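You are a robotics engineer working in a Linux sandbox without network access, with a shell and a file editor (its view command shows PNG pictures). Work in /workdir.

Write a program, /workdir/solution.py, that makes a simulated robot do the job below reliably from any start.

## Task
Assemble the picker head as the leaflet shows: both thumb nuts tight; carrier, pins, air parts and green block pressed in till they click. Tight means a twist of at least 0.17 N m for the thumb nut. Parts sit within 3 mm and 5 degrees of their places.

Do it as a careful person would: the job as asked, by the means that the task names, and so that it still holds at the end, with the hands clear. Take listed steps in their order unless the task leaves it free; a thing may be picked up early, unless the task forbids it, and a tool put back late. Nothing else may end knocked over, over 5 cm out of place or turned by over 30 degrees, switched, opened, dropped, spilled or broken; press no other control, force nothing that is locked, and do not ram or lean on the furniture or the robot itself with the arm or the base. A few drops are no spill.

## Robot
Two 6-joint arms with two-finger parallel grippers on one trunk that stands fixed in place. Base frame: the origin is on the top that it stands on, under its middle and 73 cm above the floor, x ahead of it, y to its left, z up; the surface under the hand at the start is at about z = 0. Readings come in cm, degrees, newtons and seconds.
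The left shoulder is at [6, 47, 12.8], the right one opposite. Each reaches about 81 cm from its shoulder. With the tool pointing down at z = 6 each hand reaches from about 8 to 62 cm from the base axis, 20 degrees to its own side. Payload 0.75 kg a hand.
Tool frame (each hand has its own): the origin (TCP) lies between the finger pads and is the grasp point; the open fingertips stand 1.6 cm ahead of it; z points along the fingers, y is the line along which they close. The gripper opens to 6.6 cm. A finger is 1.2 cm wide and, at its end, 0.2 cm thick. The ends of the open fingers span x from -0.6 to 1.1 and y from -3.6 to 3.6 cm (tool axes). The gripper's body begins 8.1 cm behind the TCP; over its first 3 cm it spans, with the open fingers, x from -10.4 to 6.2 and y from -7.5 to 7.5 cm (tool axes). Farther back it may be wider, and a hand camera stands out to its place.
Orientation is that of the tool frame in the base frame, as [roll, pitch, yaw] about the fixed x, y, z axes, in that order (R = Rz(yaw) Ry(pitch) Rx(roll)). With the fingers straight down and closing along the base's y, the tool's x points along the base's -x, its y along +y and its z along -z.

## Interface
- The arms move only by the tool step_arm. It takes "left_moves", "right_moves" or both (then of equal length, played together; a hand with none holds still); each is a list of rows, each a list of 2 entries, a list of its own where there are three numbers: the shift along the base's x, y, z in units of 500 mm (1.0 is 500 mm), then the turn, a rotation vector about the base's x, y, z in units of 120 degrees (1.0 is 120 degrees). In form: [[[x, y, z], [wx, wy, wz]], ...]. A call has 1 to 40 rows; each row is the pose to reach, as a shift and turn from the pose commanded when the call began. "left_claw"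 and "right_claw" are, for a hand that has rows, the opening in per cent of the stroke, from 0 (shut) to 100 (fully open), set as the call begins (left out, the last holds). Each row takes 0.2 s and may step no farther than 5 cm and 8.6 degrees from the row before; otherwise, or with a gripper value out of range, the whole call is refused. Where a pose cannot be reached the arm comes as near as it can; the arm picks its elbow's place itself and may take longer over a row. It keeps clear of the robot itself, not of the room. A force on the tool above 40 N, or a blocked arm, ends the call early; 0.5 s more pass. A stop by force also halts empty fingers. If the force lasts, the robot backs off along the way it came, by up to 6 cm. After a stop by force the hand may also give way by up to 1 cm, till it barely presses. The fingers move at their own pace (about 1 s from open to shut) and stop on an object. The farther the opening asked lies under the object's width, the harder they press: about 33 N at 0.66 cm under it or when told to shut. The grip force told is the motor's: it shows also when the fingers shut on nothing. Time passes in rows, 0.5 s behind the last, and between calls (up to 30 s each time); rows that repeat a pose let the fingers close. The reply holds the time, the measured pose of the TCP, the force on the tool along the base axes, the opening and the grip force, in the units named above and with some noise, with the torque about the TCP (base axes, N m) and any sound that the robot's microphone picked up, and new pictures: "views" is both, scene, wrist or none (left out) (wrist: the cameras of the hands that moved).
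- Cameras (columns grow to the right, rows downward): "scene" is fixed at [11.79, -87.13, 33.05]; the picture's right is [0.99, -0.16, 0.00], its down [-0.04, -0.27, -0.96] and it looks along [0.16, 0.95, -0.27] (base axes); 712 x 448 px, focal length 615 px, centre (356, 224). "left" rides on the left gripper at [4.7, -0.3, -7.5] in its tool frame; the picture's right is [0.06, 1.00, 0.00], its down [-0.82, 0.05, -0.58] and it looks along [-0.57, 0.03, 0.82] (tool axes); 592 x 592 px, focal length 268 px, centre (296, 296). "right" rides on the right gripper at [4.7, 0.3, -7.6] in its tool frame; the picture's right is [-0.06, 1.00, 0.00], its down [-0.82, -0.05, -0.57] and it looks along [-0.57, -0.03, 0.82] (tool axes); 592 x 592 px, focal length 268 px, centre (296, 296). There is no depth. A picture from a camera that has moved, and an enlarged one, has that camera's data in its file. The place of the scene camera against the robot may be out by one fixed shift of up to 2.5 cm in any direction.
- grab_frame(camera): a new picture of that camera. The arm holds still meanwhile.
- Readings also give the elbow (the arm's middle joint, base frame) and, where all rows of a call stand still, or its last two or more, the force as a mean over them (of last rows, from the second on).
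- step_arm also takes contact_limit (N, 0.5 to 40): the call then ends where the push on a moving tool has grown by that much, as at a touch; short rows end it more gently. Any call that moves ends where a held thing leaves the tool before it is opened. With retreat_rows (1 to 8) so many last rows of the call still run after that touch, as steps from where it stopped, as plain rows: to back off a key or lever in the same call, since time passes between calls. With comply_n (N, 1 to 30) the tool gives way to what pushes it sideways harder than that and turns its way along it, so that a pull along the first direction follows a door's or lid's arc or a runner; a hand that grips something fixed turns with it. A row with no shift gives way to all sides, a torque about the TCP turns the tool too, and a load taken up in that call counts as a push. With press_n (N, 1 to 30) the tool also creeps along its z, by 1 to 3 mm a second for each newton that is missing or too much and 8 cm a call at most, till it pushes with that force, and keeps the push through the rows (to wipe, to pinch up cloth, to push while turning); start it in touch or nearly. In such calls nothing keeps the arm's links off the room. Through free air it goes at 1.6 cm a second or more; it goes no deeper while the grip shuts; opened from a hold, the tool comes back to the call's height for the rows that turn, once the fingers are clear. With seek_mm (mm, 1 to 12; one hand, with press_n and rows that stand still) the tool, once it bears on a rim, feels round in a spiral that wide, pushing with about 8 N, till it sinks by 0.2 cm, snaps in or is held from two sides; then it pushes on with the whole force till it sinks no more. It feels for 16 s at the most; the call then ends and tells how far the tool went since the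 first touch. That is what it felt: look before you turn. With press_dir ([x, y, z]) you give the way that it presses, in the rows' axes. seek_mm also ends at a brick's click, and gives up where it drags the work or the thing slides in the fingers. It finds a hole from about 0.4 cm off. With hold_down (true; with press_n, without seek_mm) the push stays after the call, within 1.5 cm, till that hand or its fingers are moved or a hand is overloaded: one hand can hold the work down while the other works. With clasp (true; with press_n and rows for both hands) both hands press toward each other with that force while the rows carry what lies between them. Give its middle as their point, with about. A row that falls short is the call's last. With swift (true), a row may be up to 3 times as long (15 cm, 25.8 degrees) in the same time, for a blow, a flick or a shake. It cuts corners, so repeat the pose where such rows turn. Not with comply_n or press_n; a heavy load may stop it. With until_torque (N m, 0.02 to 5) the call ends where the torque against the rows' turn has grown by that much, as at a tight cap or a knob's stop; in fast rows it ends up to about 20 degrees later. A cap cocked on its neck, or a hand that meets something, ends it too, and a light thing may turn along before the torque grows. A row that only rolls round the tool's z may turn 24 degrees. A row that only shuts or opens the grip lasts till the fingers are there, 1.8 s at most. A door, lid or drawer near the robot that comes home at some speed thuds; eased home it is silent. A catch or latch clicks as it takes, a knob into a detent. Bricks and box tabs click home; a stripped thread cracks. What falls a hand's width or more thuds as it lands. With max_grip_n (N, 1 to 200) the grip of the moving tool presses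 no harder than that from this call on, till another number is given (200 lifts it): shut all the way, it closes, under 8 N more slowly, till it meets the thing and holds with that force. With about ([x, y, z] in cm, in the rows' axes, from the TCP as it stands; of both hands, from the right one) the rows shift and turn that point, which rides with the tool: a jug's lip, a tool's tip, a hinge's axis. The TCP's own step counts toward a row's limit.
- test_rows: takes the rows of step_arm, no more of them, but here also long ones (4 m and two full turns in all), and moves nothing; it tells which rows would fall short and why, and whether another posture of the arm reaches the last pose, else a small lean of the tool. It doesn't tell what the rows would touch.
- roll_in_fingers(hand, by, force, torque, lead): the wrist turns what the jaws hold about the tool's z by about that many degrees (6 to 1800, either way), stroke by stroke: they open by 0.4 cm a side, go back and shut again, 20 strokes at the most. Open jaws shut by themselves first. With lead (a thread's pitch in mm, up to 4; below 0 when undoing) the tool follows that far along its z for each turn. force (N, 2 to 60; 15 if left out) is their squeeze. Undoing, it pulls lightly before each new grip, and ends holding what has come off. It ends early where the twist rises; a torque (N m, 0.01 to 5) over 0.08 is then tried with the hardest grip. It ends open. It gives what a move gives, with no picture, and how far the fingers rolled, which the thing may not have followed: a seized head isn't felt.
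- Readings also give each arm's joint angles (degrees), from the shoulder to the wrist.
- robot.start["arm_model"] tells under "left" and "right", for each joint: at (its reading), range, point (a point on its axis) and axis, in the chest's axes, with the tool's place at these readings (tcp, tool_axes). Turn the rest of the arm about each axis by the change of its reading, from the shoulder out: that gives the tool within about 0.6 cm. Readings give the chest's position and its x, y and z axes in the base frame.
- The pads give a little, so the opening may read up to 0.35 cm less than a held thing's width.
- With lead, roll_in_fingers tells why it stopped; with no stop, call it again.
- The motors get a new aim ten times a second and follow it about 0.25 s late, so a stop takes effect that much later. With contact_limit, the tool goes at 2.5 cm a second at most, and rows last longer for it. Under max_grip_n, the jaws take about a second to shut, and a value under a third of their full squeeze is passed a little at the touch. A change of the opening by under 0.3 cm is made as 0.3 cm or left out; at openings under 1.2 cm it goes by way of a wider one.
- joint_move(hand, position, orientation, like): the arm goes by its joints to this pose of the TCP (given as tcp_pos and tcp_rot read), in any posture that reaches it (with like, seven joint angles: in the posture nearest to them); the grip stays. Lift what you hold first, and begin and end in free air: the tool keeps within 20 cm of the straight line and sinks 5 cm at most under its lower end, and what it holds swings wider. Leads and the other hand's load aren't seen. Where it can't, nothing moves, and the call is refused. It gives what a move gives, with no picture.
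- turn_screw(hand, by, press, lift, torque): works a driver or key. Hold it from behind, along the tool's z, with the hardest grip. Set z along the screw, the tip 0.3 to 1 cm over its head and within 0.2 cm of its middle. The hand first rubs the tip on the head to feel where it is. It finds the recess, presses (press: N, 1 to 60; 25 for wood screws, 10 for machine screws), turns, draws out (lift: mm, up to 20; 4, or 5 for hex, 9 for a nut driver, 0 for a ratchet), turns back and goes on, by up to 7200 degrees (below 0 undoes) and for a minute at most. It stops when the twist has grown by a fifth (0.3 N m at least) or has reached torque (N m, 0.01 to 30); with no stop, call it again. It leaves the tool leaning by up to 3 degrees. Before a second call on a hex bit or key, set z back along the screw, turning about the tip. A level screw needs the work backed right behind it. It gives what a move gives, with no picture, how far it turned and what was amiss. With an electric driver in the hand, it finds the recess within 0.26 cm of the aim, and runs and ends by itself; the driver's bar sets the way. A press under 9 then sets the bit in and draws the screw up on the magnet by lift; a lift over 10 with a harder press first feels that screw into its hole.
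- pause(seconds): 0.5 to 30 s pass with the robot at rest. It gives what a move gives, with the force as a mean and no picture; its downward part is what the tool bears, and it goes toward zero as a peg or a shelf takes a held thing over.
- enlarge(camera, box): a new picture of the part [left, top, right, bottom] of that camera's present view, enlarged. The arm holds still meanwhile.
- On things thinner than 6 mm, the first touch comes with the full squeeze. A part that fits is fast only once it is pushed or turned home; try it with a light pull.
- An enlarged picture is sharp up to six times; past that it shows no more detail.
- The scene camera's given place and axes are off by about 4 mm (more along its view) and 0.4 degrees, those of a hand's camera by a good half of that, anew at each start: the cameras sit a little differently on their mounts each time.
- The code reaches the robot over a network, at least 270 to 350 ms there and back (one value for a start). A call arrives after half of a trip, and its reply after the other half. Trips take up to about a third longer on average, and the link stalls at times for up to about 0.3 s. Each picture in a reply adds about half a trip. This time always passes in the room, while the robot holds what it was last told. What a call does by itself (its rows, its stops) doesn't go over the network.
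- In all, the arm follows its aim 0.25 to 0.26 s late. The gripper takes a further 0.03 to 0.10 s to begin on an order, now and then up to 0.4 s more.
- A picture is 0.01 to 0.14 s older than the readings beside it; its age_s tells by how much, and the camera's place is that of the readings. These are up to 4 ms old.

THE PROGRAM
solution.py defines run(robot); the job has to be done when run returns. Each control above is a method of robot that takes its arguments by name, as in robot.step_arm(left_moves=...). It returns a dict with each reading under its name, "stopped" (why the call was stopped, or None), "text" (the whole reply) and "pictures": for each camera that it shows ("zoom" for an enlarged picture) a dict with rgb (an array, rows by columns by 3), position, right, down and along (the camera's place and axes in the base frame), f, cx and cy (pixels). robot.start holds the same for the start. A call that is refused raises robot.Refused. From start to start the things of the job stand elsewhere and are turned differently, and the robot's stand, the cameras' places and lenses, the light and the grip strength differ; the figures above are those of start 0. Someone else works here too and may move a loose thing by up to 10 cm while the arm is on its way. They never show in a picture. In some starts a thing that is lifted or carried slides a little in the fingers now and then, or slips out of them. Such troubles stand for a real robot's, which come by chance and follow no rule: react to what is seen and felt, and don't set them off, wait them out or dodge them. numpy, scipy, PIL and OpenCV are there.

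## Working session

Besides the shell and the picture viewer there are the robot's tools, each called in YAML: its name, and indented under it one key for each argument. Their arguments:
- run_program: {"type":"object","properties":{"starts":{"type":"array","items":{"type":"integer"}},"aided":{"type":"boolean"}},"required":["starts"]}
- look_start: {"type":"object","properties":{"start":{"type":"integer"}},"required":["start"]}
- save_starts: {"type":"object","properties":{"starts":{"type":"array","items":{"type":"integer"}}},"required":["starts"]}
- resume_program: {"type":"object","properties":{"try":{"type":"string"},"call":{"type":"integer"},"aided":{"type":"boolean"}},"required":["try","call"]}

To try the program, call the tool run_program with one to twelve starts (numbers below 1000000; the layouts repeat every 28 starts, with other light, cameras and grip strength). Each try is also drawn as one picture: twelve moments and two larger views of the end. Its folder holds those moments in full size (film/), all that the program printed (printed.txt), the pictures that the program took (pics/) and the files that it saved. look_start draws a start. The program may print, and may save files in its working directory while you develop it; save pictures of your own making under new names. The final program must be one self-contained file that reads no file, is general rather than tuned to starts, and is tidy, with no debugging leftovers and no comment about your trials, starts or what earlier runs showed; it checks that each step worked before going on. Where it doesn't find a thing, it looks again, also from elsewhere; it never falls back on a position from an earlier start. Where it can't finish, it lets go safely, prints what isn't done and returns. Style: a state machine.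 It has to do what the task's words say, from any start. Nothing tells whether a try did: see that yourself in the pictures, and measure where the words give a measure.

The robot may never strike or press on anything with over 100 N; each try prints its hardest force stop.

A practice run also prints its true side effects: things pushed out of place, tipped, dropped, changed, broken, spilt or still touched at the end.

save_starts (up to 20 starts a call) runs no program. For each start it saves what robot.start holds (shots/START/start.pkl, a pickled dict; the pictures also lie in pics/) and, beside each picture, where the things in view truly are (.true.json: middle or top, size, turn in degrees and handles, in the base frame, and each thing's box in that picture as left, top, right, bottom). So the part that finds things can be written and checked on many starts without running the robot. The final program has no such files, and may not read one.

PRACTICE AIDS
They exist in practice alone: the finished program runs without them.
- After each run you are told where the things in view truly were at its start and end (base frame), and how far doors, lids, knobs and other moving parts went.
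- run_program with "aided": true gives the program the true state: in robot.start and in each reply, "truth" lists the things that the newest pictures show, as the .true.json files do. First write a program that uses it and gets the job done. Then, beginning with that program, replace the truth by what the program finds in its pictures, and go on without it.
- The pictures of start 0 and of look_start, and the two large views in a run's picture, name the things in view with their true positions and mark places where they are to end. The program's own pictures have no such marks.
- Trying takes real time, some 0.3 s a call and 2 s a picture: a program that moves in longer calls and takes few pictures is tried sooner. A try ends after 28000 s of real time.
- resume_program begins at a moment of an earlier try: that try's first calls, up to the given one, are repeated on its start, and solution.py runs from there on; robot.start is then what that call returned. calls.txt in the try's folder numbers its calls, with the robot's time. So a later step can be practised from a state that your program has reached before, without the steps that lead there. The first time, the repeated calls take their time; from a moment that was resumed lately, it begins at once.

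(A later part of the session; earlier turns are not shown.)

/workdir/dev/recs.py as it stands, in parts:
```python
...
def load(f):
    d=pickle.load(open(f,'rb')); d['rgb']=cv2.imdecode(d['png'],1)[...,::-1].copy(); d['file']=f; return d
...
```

```bash
cd /workdir && cat dev/tools.py dev/recs.py dev/plot.py dev/base0.py && cat solution.py && ls runs shots shots/1 shots/1/pics && cat shots/1/pics/*scene*.true.json | head -80
```

```text
import sys,glob,os
sys.path.insert(0,'/workdir/dev')
for f in sorted(glob.glob('/workdir/src/[a-z]_*.py')): exec(compile(open(f).read(),f,'exec'))
from recs import *
import json
np.set_printoptions(precision=3,suppress=True,linewidth=170)
def cam(f):
    c=json.load(open(f.replace('.png','.json'))); c['rgb']=cv2.imread(f)[...,::-1].copy(); return c
def draw(view,items,scale=1,blockers=(),gamma=0.7,crop=None):
    im=(255*(view.rgb/255.)**gamma).astype(np.uint8)
    if scale!=1: im=cv2.resize(im,None,fx=scale,fy=scale,interpolation=cv2.INTER_CUBIC)
    cols=[(255,0,255),(0,255,255),(255,255,0),(255,60,60)]
    for k,(sh,t) in enumerate(items):
        px=outline_of(sh,t,view,blockers,1500)[1]
        for u,v in (px+0.5)*scale-0.5:
            im[min(int(round(v)),im.shape[0]-1),min(int(round(u)),im.shape[1]-1)]=cols[k%4]
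            if scale>1 or 1: cv2.circle(im,(int(round(u*8)),int(round(v*8))),5,cols[k%4],-1,cv2.LINE_8,3)
    return im
import pickle,glob,cv2,numpy as np,sys
def load(f):
    d=pickle.load(open(f,'rb')); d['rgb']=cv2.imdecode(d['png'],1)[...,::-1].copy(); d['file']=f; return d
def recs(run): return [load(f) for f in sorted(glob.glob(f'{run}/rec/*.pkl'))]
def tile(ims,out,cols=3,size=None,labels=None):
    if size: ims=[cv2.resize(i,(int(i.shape[1]*size/i.shape[0]),size),interpolation=cv2.INTER_AREA) for i in ims]
    h=max(i.shape[0] for i in ims);w=max(i.shape[1] for i in ims)
    W=np.zeros((h*((len(ims)+cols-1)//cols),w*cols,3),np.uint8)
    for k,i in enumerate(ims):
        i=i.copy()
        if labels: cv2.putText(i,str(labels[k]),(3,14),0,0.45,(255,0,255),1,cv2.LINE_AA)
        W[h*(k//cols):h*(k//cols)+i.shape[0],w*(k%cols):w*(k%cols)+i.shape[1]]=i
    cv2.imwrite(out,W[...,::-1])
import cv2,numpy as np
def plots(items,out,cols=6,W=300,H=220):
    from recs import tile
    ims=[]
    for title,series in items:
        im=np.full((H,W,3),255,np.uint8)
        X=np.concatenate([s[0] for s in series]);Y=np.concatenate([s[1] for s in series])
        x0,x1,y0,y1=X.min(),X.max()+1e-9,Y.min(),Y.max()+1e-9
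        for k,s in enumerate(series):
            P=np.c_[10+(W-20)*(np.array(s[0])-x0)/(x1-x0),H-22-(H-44)*(np.array(s[1])-y0)/(y1-y0)].astype(int)
            c=[(200,0,0),(0,0,220),(0,150,0),(200,120,0),(0,0,0),(150,0,150)][k%6]
            if len(s)>2: cv2.polylines(im,[P],False,c,1,cv2.LINE_AA)
            for p in P: cv2.circle(im,tuple(map(int,p)),2,c,-1)
        cv2.putText(im,title,(3,13),0,0.42,(0,0,0),1,cv2.LINE_AA)
        cv2.putText(im,'x %.2f..%.2f y %.2f..%.2f'%(x0,x1,y0,y1),(3,H-5),0,0.42,(0,0,0),1,cv2.LINE_AA)
        cv2.rectangle(im,(0,0),(W-1,H-1),(128,128,128)); ims.append(im)
    tile(ims,out,cols)
import numpy as np, time, pickle, os
from scipy.spatial.transform import Rotation as Rot
np.set_printoptions(precision=2,suppress=True,linewidth=160)
def rpy(a): return Rot.from_euler('xyz',a,degrees=True).as_matrix()
def rv(v): return Rot.from_rotvec(v,degrees=True).as_matrix()
def logR(R): return Rot.from_matrix(R).as_rotvec(degrees=True)
DOWN=np.diag([-1.,1,-1])
def down(yaw=0,pitch=0): return rv([0,0,yaw])@rv([0,pitch,0])@DOWN
class B:
    def __init__(s,robot):
        s.r=robot; s.last=dict(robot.start); s.n=0
    def call(s,name,**k):
        r=getattr(s.r,name)(**k)
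        s.last.update(r); return r
    def pose(s,h): return np.array(s.last[h+'_tcp_pos'],float),rpy(s.last[h+'_tcp_rot'])
    def rows(s,d,w,step=3.,ang=7.,hold=1):
        n=int(max(1,np.ceil(np.linalg.norm(d)/step),np.ceil(np.linalg.norm(w)/ang)))
        return [[list(d*min(i,n)/n/50),list(w*min(i,n)/n/120)] for i in range(1,n+1+hold)]
    def go(s,h,p,R,it=1,**k):
        for i in range(it):
            p0,R0=s.pose(h)
            r=s.call('step_arm',**{h+'_moves':s.rows(np.array(p)-p0,logR(R@R0.T))},**k)
            p0,R0=s.pose(h)
            print(h,'err',p0-np.array(p),logR(R0@R.T),'F',r[h+'_wrist_force'],r['stopped'],r['clock'])
        return r
    def zoom(s,cam,u,v,half,asp=1.):
        return s.call('enlarge',camera=cam,box=[int(u-half*asp),int(v-half),int(u+half*asp),int(v+half)])
def proj(c,P):
    d=np.array(P,float)-np.array(c['position'])
    z=d@np.array(c['along'])
    return np.array([c['cx']+c['f']*(d@np.array(c['right']))/z,c['cy']+c['f']*(d@np.array(c['down']))/z])
import cv2
def Rz(a): return rv([0,0,a])
def Ry(a): return rv([0,a,0])
SH={'left':np.array([6,47,12.8]),'right':np.array([6,-47,12.8])}
SG={'left':-1,'right':1}
L1=np.hypot(5.95,30);A1=np.degrees(np.arctan2(5.95,30));L2=30.;L3=19.98
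def ik(h,p,R):
    w=np.array(p)-L3*R[:,2]-SH[h]
    a1=np.degrees(np.arctan2(w[1],w[0])); r=np.hypot(w[0],w[1]); d=np.hypot(r,w[2])
    c=(d*d-L1*L1-L2*L2)/(2*L1*L2)
    if abs(c)>0.97: return None
    e=np.arccos(c); a2=np.degrees(np.arctan2(r,w[2])-np.arctan2(L2*np.sin(e),L1+L2*c))-A1; a3=np.degrees(e)+A1
    M=(Rz(a1)@Ry(a2+a3)).T@R
    a5=np.degrees(np.arccos(M[2,2])); a4=np.degrees(np.arctan2(M[1,2],M[0,2])); a6=np.degrees(np.arctan2(M[2,1],-M[2,0]))
    if abs(a4)>100: a4=(a4+360)%360-180; a5=-a5; a6=(a6+360)%360-180
    if a5<-100 or a5>122 or abs(a4)>150 or abs(a6)>165 or a2>68 or a2<-100 or a3>175: return None
    return np.array([a1,a2,a3,a4,a5,a6])
CAMP=np.array([4.7,0,-7.6]); CAMA=np.array([-.574,0,.818])
def aim(P,dist,R): return np.array(P,float)-R@(CAMP+dist*CAMA)
def rec(b,r,tag=''):
    os.makedirs('rec',exist_ok=True)
    for k,c in r['pictures'].items():
        d={a:v for a,v in c.items() if a!='rgb'}
        d['png']=cv2.imencode('.png',c['rgb'][...,::-1])[1]; d['cam']=k; d['tag']=tag
        d['read']={a:v for a,v in b.last.items() if a not in('pictures','arm_model')}
        pickle.dump(d,open(f'rec/{b.n:03d}.pkl','wb')); b.n+=1
def fk(h,a):
    R=Rz(a[0])@Ry(a[1]); p=SH[h]+R@[5.95,0,30]; R=R@Ry(a[2]); p=p+R@[0,0,30]
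    R=R@Rz(a[3])@Ry(a[4])@Rz(a[5]); return p+R@[0,0,L3],R
def joints(b,h):
    q=b.last[h+'_joint angles']; s=SG[h]
    return np.array([s*q[0],q[1],q[3],s*q[4],q[5],s*q[6]])
def jgo(b,h,p,R,zmin=13,**k):
    a0=joints(b,h); a1=ik(h,p,R); p0,R0=b.pose(h)
    n=2
    while True:
        path=[fk(h,a0+(a1-a0)*i/n) for i in range(n+1)]
        if all(np.linalg.norm(u[0]-v[0])<4 and np.linalg.norm(logR(u[1]@v[1].T))<7.5 for u,v in zip(path,path[1:])): break
        n+=1
    path=path[1:]+path[-1:]
    while path:
        p0,R0=b.pose(h)
        rows=[[list((pp-p0)/50),list(logR(RR@R0.T)/120)] for pp,RR in path[:40]]; path=path[40:]
        r=b.call('step_arm',**{h+'_moves':rows},**({} if path else k))
    p0,R0=b.pose(h)
    if np.linalg.norm(p0-p)>2: print('FAR',p,p0,r['text'])
    return r
import numpy as np, time, pickle, os
from scipy.spatial.transform import Rotation as Rot
np.set_printoptions(precision=2,suppress=True,linewidth=160)
def rpy(a): return Rot.from_euler('xyz',a,degrees=True).as_matrix()
def rv(v): return Rot.from_rotvec(v,degrees=True).as_matrix()
def logR(R): return Rot.from_matrix(R).as_rotvec(degrees=True)
DOWN=np.diag([-1.,1,-1])
def down(yaw=0,pitch=0): return rv([0,0,yaw])@rv([0,pitch,0])@DOWN
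class B:
    def __init__(s,robot):
        s.r=robot; s.last=dict(robot.start); s.n=0
    def call(s,name,**k):
        r=getattr(s.r,name)(**k)
        s.last.update(r); return r
    def pose(s,h): return np.array(s.last[h+'_tcp_pos'],float),rpy(s.last[h+'_tcp_rot'])
    def rows(s,d,w,step=3.,ang=7.,hold=1):
        n=int(max(1,np.ceil(np.linalg.norm(d)/step),np.ceil(np.linalg.norm(w)/ang)))
        return [[list(d*min(i,n)/n/50),list(w*min(i,n)/n/120)] for i in range(1,n+1+hold)]
    def go(s,h,p,R,it=1,**k):
        for i in range(it):
            p0,R0=s.pose(h)
            r=s.call('step_arm',**{h+'_moves':s.rows(np.array(p)-p0,logR(R@R0.T))},**k)
            p0,R0=s.pose(h)
            print(h,'err',p0-np.array(p),logR(R0@R.T),'F',r[h+'_wrist_force'],r['stopped'],r['clock'])
        return r
    def zoom(s,cam,u,v,half,asp=1.):
        return s.call('enlarge',camera=cam,box=[int(u-half*asp),int(v-half),int(u+half*asp),int(v+half)])
def proj(c,P):
    d=np.array(P,float)-np.array(c['position'])
    z=d@np.array(c['along'])
    return np.array([c['cx']+c['f']*(d@np.array(c['right']))/z,c['cy']+c['f']*(d@np.array(c['down']))/z])
import cv2
def Rz(a): return rv([0,0,a])
def Ry(a): return rv([0,a,0])
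SH={'left':np.array([6,47,12.8]),'right':np.array([6,-47,12.8])}
SG={'left':-1,'right':1}
L1=np.hypot(5.95,30);A1=np.degrees(np.arctan2(5.95,30));L2=30.;L3=19.98
def ik(h,p,R):
    w=np.array(p)-L3*R[:,2]-SH[h]
    a1=np.degrees(np.arctan2(w[1],w[0])); r=np.hypot(w[0],w[1]); d=np.hypot(r,w[2])
    c=(d*d-L1*L1-L2*L2)/(2*L1*L2)
    if abs(c)>0.97: return None
    e=np.arccos(c); a2=np.degrees(np.arctan2(r,w[2])-np.arctan2(L2*np.sin(e),L1+L2*c))-A1; a3=np.degrees(e)+A1
    M=(Rz(a1)@Ry(a2+a3)).T@R
    a5=np.degrees(np.arccos(M[2,2])); a4=np.degrees(np.arctan2(M[1,2],M[0,2])); a6=np.degrees(np.arctan2(M[2,1],-M[2,0]))
    if abs(a4)>100: a4=(a4+360)%360-180; a5=-a5; a6=(a6+360)%360-180
    if a5<-100 or a5>122 or abs(a4)>150 or abs(a6)>165 or a2>68 or a2<-100 or a3>175: return None
    return np.array([a1,a2,a3,a4,a5,a6])
CAMP=np.array([4.7,0,-7.6]); CAMA=np.array([-.574,0,.818])
def aim(P,dist,R): return np.array(P,float)-R@(CAMP+dist*CAMA)
def rec(b,r,tag=''):
    os.makedirs('rec',exist_ok=True)
    for k,c in r['pictures'].items():
        d={a:v for a,v in c.items() if a!='rgb'}
        d['png']=cv2.imencode('.png',c['rgb'][...,::-1])[1]; d['cam']=k; d['tag']=tag
        d['read']={a:v for a,v in b.last.items() if a not in('pictures','arm_model')}
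        pickle.dump(d,open(f'rec/{b.n:03d}.pkl','wb')); b.n+=1
def fk(h,a):
    R=Rz(a[0])@Ry(a[1]); p=SH[h]+R@[5.95,0,30]; R=R@Ry(a[2]); p=p+R@[0,0,30]
    R=R@Rz(a[3])@Ry(a[4])@Rz(a[5]); return p+R@[0,0,L3],R
def joints(b,h):
    q=b.last[h+'_joint angles']; s=SG[h]
    return np.array([s*q[0],q[1],q[3],s*q[4],q[5],s*q[6]])
def jgo(b,h,p,R,zmin=13,**k):
    a0=joints(b,h); a1=ik(h,p,R); p0,R0=b.pose(h)
    n=2
    while True:
        path=[fk(h,a0+(a1-a0)*i/n) for i in range(n+1)]
        if all(np.linalg.norm(u[0]-v[0])<4 and np.linalg.norm(logR(u[1]@v[1].T))<7.5 for u,v in zip(path,path[1:])): break
        n+=1
    path=path[1:]+path[-1:]
    while path:
        p0,R0=b.pose(h)
        rows=[[list((pp-p0)/50),list(logR(RR@R0.T)/120)] for pp,RR in path[:40]]; path=path[40:]
        r=b.call('step_arm',**{h+'_moves':rows},**({} if path else k))
    p0,R0=b.pose(h)
    if np.linalg.norm(p0-p)>2: print('FAR',p,p0,r['text'])
    return r

def run(robot):
    b=B(robot); rng=np.random.default_rng(1); log=[]
    b.go('left',[25,30,25],down())
    h='right'
    for P,R in (([33,-5,14],down(50)),([30,-15,14],down(60,-50)),([20,-30,10],down(0))):
        jgo(b,h,np.array(P,float),R)
        log.append(('new',dict(b.last)))
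        for k in range(45):
            s=[0.1,0.3,1.0][k%3]
            p0,R0=b.pose(h)
            d=rng.normal(size=3)*s*0.6+0.3*(np.array(P)-p0); w=rng.normal(size=3)*s*1.2+0.3*logR(R@R0.T)
            if k%9==8: d*=0; w*=0
            n=1 if k%2 else 3
            r=b.call('step_arm',right_moves=[[list(d/50),list(w/120)]]*n)
            log.append((d,w,n,{a:v for a,v in r.items() if a!='pictures'}))
        r=robot.pause(seconds=5); log.append((d*0,w*0,25,{a:v for a,v in r.items() if a!='pictures'}))
    print(r['text'])
    for l in log:
        if isinstance(l[0],str): l[1].pop('pictures',None)
    pickle.dump(log,open('log.pkl','wb'))
runs:
002_start0
004_start1
005_start1
005_start8
006_start7
007_start1
007_start13
007_start2
008_start1
009_start1
010_start1
010_start2

shots:
0
1
10
11
12
13
14
15
16
17
2
3
4
5
6
7
8
9

shots/1:
pics
start.pkl

shots/1/pics:
000_left.json
000_left.png
000_left.true.json
000_right.json
000_right.png
000_right.true.json
000_scene.json
000_scene.png
000_scene.true.json
{"time_s": 0.0, "things": [{"name": "insulating plate", "centre": [37.8, 30.5, 2.0], "size": [11.6, 5.2, 0.8], "yaw": -90.0, "tilt": 0, "foot_top_z": [1.6, 2.4], "box": [222, 124, 293, 164]}, {"name": "cylinder block", "centre": [21.0, 30.5, 3.1], "size": [11.6, 5.2, 4.6], "yaw": -90.0, "tilt": 0, "foot_top_z": [0.8, 5.4], "box": [184, 200, 265, 254]}, {"name": "return spring", "centre": [7.3, 3.4, 1.1], "size": [2.3, 2.3, 2.2], "yaw": 7.0, "tilt": 0, "foot_top_z": [0.0, 2.2], "box": [357, 342, 372, 359]}, {"name": "brass piston", "centre": [18.1, 7.3, 3.5], "size": [2.4, 2.4, 5.4], "yaw": 90.0, "tilt": 0, "foot_top_z": [0.8, 6.2], "box": [350, 267, 365, 287]}, {"name": "end plate", "centre": [29.4, 30.5, 2.0], "size": [11.6, 5.2, 0.8], "yaw": -90.0, "tilt": 0, "foot_top_z":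 [1.6, 2.4], "box": [206, 164, 279, 207]}, {"name": "code reader", "centre": [47.2, -19.6, 1.2], "size": [2.4, 3.0, 5.2], "yaw": 3.0, "tilt": 90, "foot_top_z": [0.0, 2.4], "box": [533, 156, 557, 178]}, {"name": "thumb nut", "centre": [13.1, 20.8, 0.8], "size": [2.5, 2.5, 1.6], "yaw": 100.0, "tilt": 0, "foot_top_z": [0.0, 1.6], "box": [261, 281, 277, 298]}, {"name": "thumb nut", "centre": [16.5, -13.6, 1.6], "size": [2.5, 2.5, 1.6], "yaw": -24.0, "tilt": 0, "foot_top_z": [0.8, 2.4], "box": [475, 310, 492, 327]}, {"name": "pin carrier", "centre": [25.4, -13.8, 2.0], "size": [4.4, 4.4, 2.3], "yaw": -65.0, "tilt": 0, "foot_top_z": [0.8, 3.1], "box": [479, 250, 512, 282]}, {"name": "gripper pin", "centre": [38.5, -8.0, 3.6], "size": [1.1, 1.1, 4.5], "yaw": -90.0, "tilt": 0, "foot_top_z": [1.3, 5.8], "box": [471, 178, 479, 190]}, {"name": "gripper pin", "centre": [38.5, -11.0, 3.6], "size": [1.1, 1.1, 4.5], "yaw": -90.0, "tilt": 0, "foot_top_z": [1.3, 5.8], "box": [488, 182, 496, 194]}, {"name": "gripper pin", "centre": [38.5, -14.0, 3.6], "size": [1.1, 1.1, 4.5], "yaw": -90.0, "tilt": 0, "foot_top_z": [1.3, 5.8], "box": [505, 186, 514, 198]}, {"name": "gripper pin", "centre": [38.5, -17.0, 3.6], "size": [1.1, 1.1, 4.5], "yaw": -90.0, "tilt": 0, "foot_top_z": [1.3, 5.8], "box": [523, 190, 532, 202]}, {"name": "air fitting", "centre": [22.1, -20.9, 1.5], "size": [1.6, 1.4, 3.5], "yaw": 137.0, "tilt": 90, "foot_top_z": [0.8, 2.2], "box": [524, 286, 543, 307]}, {"name": "air silencer", "centre": [18.4, -21.6, 1.5], "size": [1.6, 1.4, 3.6], "yaw": -160.0, "tilt": 92, "foot_top_z": [0.6, 2.4], "box": [523, 314, 547, 325]}, {"name": "terminal block", "centre": [14.3, -2.6, 1.1], "size": [1.5, 3.0, 3.1], "yaw": 180.0, "tilt": 76, "foot_top_z": [-0.3, 2.5], "box": [400, 303, 426, 329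]}]}
```

View /workdir/start0/pics/000_scene.png

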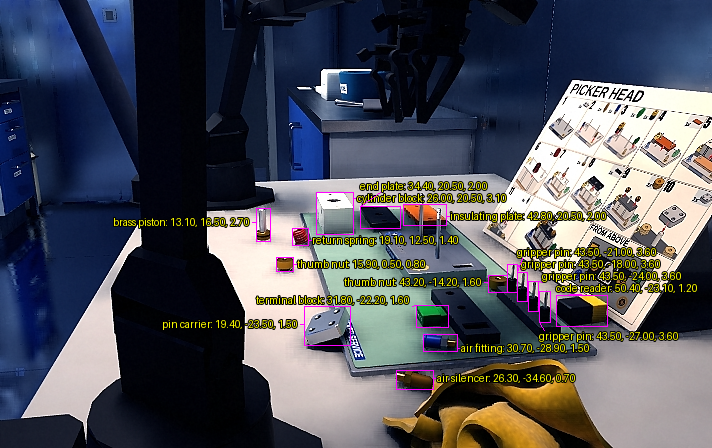

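View /workdir/start0/pics/000_left.png

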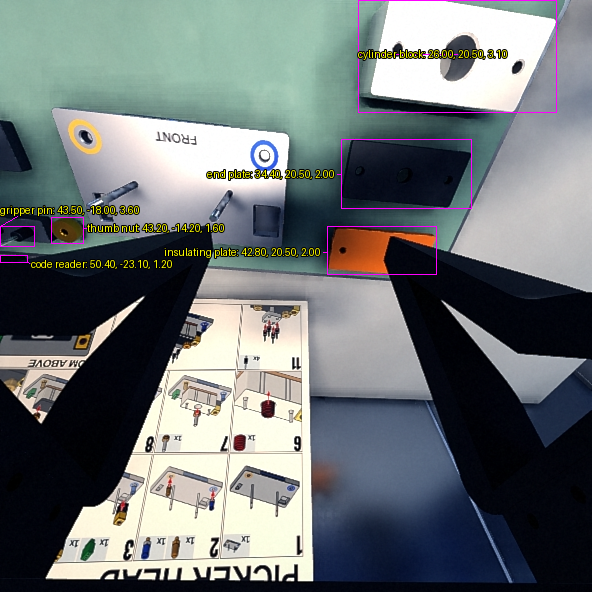

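```bash
cd /workdir && sed -n 1,76p dev/fing.py | cut -c1-220 && python - <<'E'
import pickle,numpy as np
for k in range(18):
    s=pickle.load(open(f'shots/{k}/start.pkl','rb'))
    print(k,s['left_tcp_pos'],s['right_tcp_pos'],s['pictures']['scene']['position'],s['pictures']['scene']['along'],round(s['pictures']['left']['f']),s['pictures']['left']['rgb'].shape, s['chest position'], s['arm_model']['left'].keys() if k==0 else '')
print(s.keys())
E
```

```text
from ba import *
from scipy.optimize import least_squares
groups=[]
for h in ('left','right'):
    vs=[]
    for r in recs('runs/008_start1'):
        if r['tag']!='finger': continue
        v=View(r); rd=r['read']
        if min(('left','right'),key=lambda k:norm(np.array(rd[k+'_tcp_pos'])-v.pose[:3,3]))!=h: continue
        
        if rd[h+'_opening']<0.5: continue
        v.pose=inv(toolpose(rd,h))@v.pose; vs.append((v,rd[h+'_opening']))
    groups.append(vs)
for s in range(18):
    if s==1: continue
    st=pickle.load(open(f'shots/{s}/start.pkl','rb'))
    for h in ('left','right'):
        v=View(st['pictures'][h]); v.pose=inv(toolpose(st,h))@v.pose; groups.append([(v,st[h+'_opening'])])
names=['x0','x1','z','t','y0','fx','fy','nx','ny','y1']
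p0=np.array([-.3,.85,1.6,.2,0,-2.3,.2,2.3,1.9,0.]); sp=np.array([.3,.3,.05,.2,.2,.5,.3,.5,.5,.1])
p0=np.r_[p0,np.zeros(10),np.zeros(16),0,0,0];sp=np.r_[sp,np.ones(10)*0.1,np.ones(16)*0.04,.02,.02,.02]
names=names+['d'+n for n in names]
OPS={}
def lines(p,op,s):
    x0,x1,z,t,y0,fx,fy,nx,ny,y1=p[:10]+s*p[10:20]; h=op/2
    if op in OPS: h+=p[20+2*OPS[op]+(s>0)]
    P=lambda x,y,zz:np.array([x,s*(h+y),zz])
    return [(P(x1,y1+t,z),P(nx,ny,-3),0.05,0.55),(P(x0,y0,z),P(x1,y1,z),0.15,0.85),(P(x0,y0,z),P(fx,fy,-3),0.05,0.95),(P(x1,y1,z),P(x1,y1+t,z),0.3,0.7)]
for gi in (0,1):
    G=groups[gi]; groups[gi]=[(v,op+1e-5*(gi+1)) for v,op in G]
    for v,op in groups[gi]: OPS.setdefault(op,len(OPS))
tw=np.zeros((len(groups),6)); p=p0.copy()
def proj(v,T,P):
    l=apply(inv(T@v.pose),P); return l[...,:2]/l[...,2:]*v.f+v.centre
def TT(t): return twisted(np.eye(4),t,np.array([4.7,0,-7.6]))
for reach in (14,8,4,3,2,2):
    obs=[]
    for gi,G in enumerate(groups):
        for v,op in G:
            for s in (1,-1):
                for li,(a,b,u0,u1) in enumerate(lines(p,op,s)):
                    if li==3 and (v.f<300 or reach>4): continue
                    n=(14,4,14,2)[li]
                    px=proj(v,TT(tw[gi]),a+np.outer(np.linspace(u0,u1,n),b-a)); d=unit(px[-1]-px[0]); nr=np.tile([d[1],-d[0]],(n,1))
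                    ok=((px>12)&(px<580)).all(1)
                    if ok.sum()<2: continue
                    pl,st=edge_marks(v,px[ok],nr[ok],int(reach*(v.f/268)**0.7),1)
                    obs.append((gi,v,op,s,li,(px[ok]+nr[ok]*pl)[st[:,0]>0.7]))
    def resg(gi,p,t):
        out=[]
        T=TT(t)
        for g,v,op,s,li,q in byg[gi]:
            a,b=proj(v,T,np.array(lines(p,op,s)[li][:2])); d=unit(b-a); out.append((q-a)@[d[1],-d[0]])
        return np.concatenate(out)
    byg=[[o for o in obs if o[0]==g] for g in range(len(groups))]
    S=np.r_[[.2]*3,np.radians([.25]*3)]
    for it in range(4):
        H=np.diag(1/sp**2); g=(p0-p)/sp**2; keep=[]; rr=[]
        for gi in range(len(groups)):
            r=resg(gi,p,tw[gi]); J=np.array([(resg(gi,p+1e-4*e[6:],tw[gi]+1e-4*e[:6])-r)/1e-4 for e in np.eye(45)]).T
            c=reach/4+0.3; w=1/(1+(r/c)**2)**2/0.6**2; A=J.T@(J*w[:,None]); b=-J.T@(w*r); A[:6,:6]+=np.diag(1/S**2); b[:6]-=tw[gi]/S**2
            K=A[6:,:6]@np.linalg.inv(A[:6,:6]); H+=A[6:,6:]-K@A[:6,6:]; g+=b[6:]-K@b[:6]; keep.append((A,b)); rr.append(np.median(abs(r)))
        d=np.linalg.solve(H,g); p+=d
        for gi,(A,b) in enumerate(keep): tw[gi]+=np.linalg.solve(A[:6,:6],b[:6]-A[:6,6:]@d)
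    print(reach,dict(zip(names,p.round(3).tolist())),np.round(rr,2)[:12])
print(p[20:],OPS)
t=tw.copy(); t[:,3:]=np.degrees(t[:,3:]); print(t[:6]); print(t.mean(0),t.std(0))
#print([ (G[0][0].pose[:3,3].round(2),G[0][0].f) for G in groups[:8]]); print(np.mean([G[0][0].pose for G in groups[::2]],0),np.mean([G[0][0].pose for G in groups[1::2]],0))
ims=[]
for v,op in groups[0][1::2]+groups[0][:1]:
    im=(255*(v.rgb/255.)**0.45).astype(np.uint8)
    for s in (1,-1):
        for a,b,_,_ in lines(p,op,s):
            q=proj(v,TT(tw[0]),np.array([a,b])); cv2.line(im,tuple((q[0]*8).astype(int).tolist()),tuple((q[1]*8).astype(int).tolist()),(255,0,255),1,cv2.LINE_AA,3)
    ims.append(im)
tile(ims,'pics/a.png',3)
0 [34.22, 9.25, 22.34] [30.31, -18.38, 25.48] [ 11.79 -87.13  33.05] [ 0.1586  0.9488 -0.2731] 268 (592, 592, 3) [-0.0, -0.0, 12.8] dict_keys(['at', 'range', 'point', 'axis', 'slides', 'tcp', 'tool_axes'])
1 [34.49, 23.72, 26.23] [34.32, -8.65, 22.33] [-10.02   0.85  98.05] [ 0.3655  0.093  -0.9262] 268 (592, 592, 3) [-0.0, 0.0, 12.81] 
2 [34.31, 8.92, 24.91] [30.91, -17.22, 24.99] [12.32 19.31 93.91] [ 0.2396 -0.2261 -0.9442] 268 (592, 592, 3) [0.0, -0.01, 12.81] 
3 [28.21, 21.49, 30.76] [34.61, -7.59, 22.3] [-6.99 -6.2  94.58] [ 0.3995  0.153  -0.9039] 268 (592, 592, 3) [0.01, 0.0, 12.81] 
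4 [34.01, 10.03, 25.44] [30.98, -17.24, 25.03] [ 9.52 23.57 98.95] [ 0.2248 -0.1913 -0.9555] 268 (592, 592, 3) [-0.0, 0.0, 12.8] 
5 [28.91, 2.36, 22.33] [27.98, -21.8, 30.56] [14.38 18.03 98.89] [ 0.1364 -0.2934 -0.9462] 268 (592, 592, 3) [0.0, 0.01, 12.8] 
6 [34.64, 7.53, 24.63] [32.19, -14.9, 27.9] [ 15.03 -72.19  44.28] [ 0.106   0.9081 -0.4051] 268 (592, 592, 3) [0.0, -0.0, 12.81] 
7 [31.96, 15.28, 26.44] [32.78, -13.43, 22.42] [ 5.76 15.79 92.73] [ 0.2196 -0.1369 -0.9659] 268 (592, 592, 3) [-0.03, -0.01, 12.8] 
8 [36.75, 20.01, 22.42] [33.18, -12.48, 22.4] [  2.35  18.24 101.51] [ 0.167  -0.0879 -0.982 ] 268 (592, 592, 3) [0.01, 0.01, 12.82] 
9 [29.78, 19.28, 25.87] [34.18, -9.28, 22.35] [ 5.26 31.41 91.87] [ 0.2512 -0.2486 -0.9355] 268 (592, 592, 3) [-0.02, 0.02, 12.8] 
10 [31.69, 15.89, 22.44] [32.45, -14.22, 22.37] [16.87 10.26 98.08] [ 0.1828 -0.0227 -0.9829] 268 (592, 592, 3) [0.02, -0.01, 12.8] 
11 [32.39, 14.4, 22.46] [36.82, -19.87, 22.44] [ 12.56  13.94 102.26] [ 0.2135 -0.0981 -0.972 ] 268 (592, 592, 3) [0.0, -0.0, 12.8] 
12 [34.36, 8.62, 22.33] [31.75, -15.64, 22.51] [ -0.34 -48.95  77.02] [ 0.3642  0.554  -0.7486] 268 (592, 592, 3) [0.01, 0.01, 12.81] 
13 [28.17, 7.08, 27.99] [29.7, -19.32, 28.5] [ 16.19 -35.37  95.76] [ 0.1618  0.357  -0.92  ] 268 (592, 592, 3) [-0.01, 0.01, 12.8] 
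14 [32.44, 14.2, 22.37] [33.8, -10.47, 22.31] [ 0.68 -6.03 96.7 ] [ 0.2872  0.1244 -0.9498] 268 (592, 592, 3) [0.0, 0.01, 12.81] 
15 [30.09, 18.7, 24.89] [33.87, -10.28, 22.41] [18.17 10.32 99.21] [ 0.1496 -0.0217 -0.9885] 268 (592, 592, 3) [0.0, 0.0, 12.81] 
16 [28.91, 1.58, 22.29] [38.46, -33.47, 28.28] [ 10.47  -3.66 101.7 ] [ 0.1959 -0.0141 -0.9805] 268 (592, 592, 3) [-0.01, -0.0, 12.8] 
17 [34.88, 6.28, 22.27] [29.29, -29.9, 34.69] [13.88  9.59 99.13] [ 0.2348 -0.1798 -0.9553] 268 (592, 592, 3) [0.01, -0.02, 12.79] 
dict_keys(['stopped', 'text', 'clock', 'left_tcp_pos', 'left_tcp_rot', 'left_wrist_force', 'left_wrist_torque', 'left_opening', 'left_gripper_force', 'left_joint angles', 'left_elbow', 'right_tcp_pos', 'right_tcp_rot', 'right_wrist_force', 'right_wrist_torque', 'right_opening', 'right_gripper_force', 'right_joint angles', 'right_elbow', 'chest position', 'chest axes', 'pictures', 'arm_model'])
```

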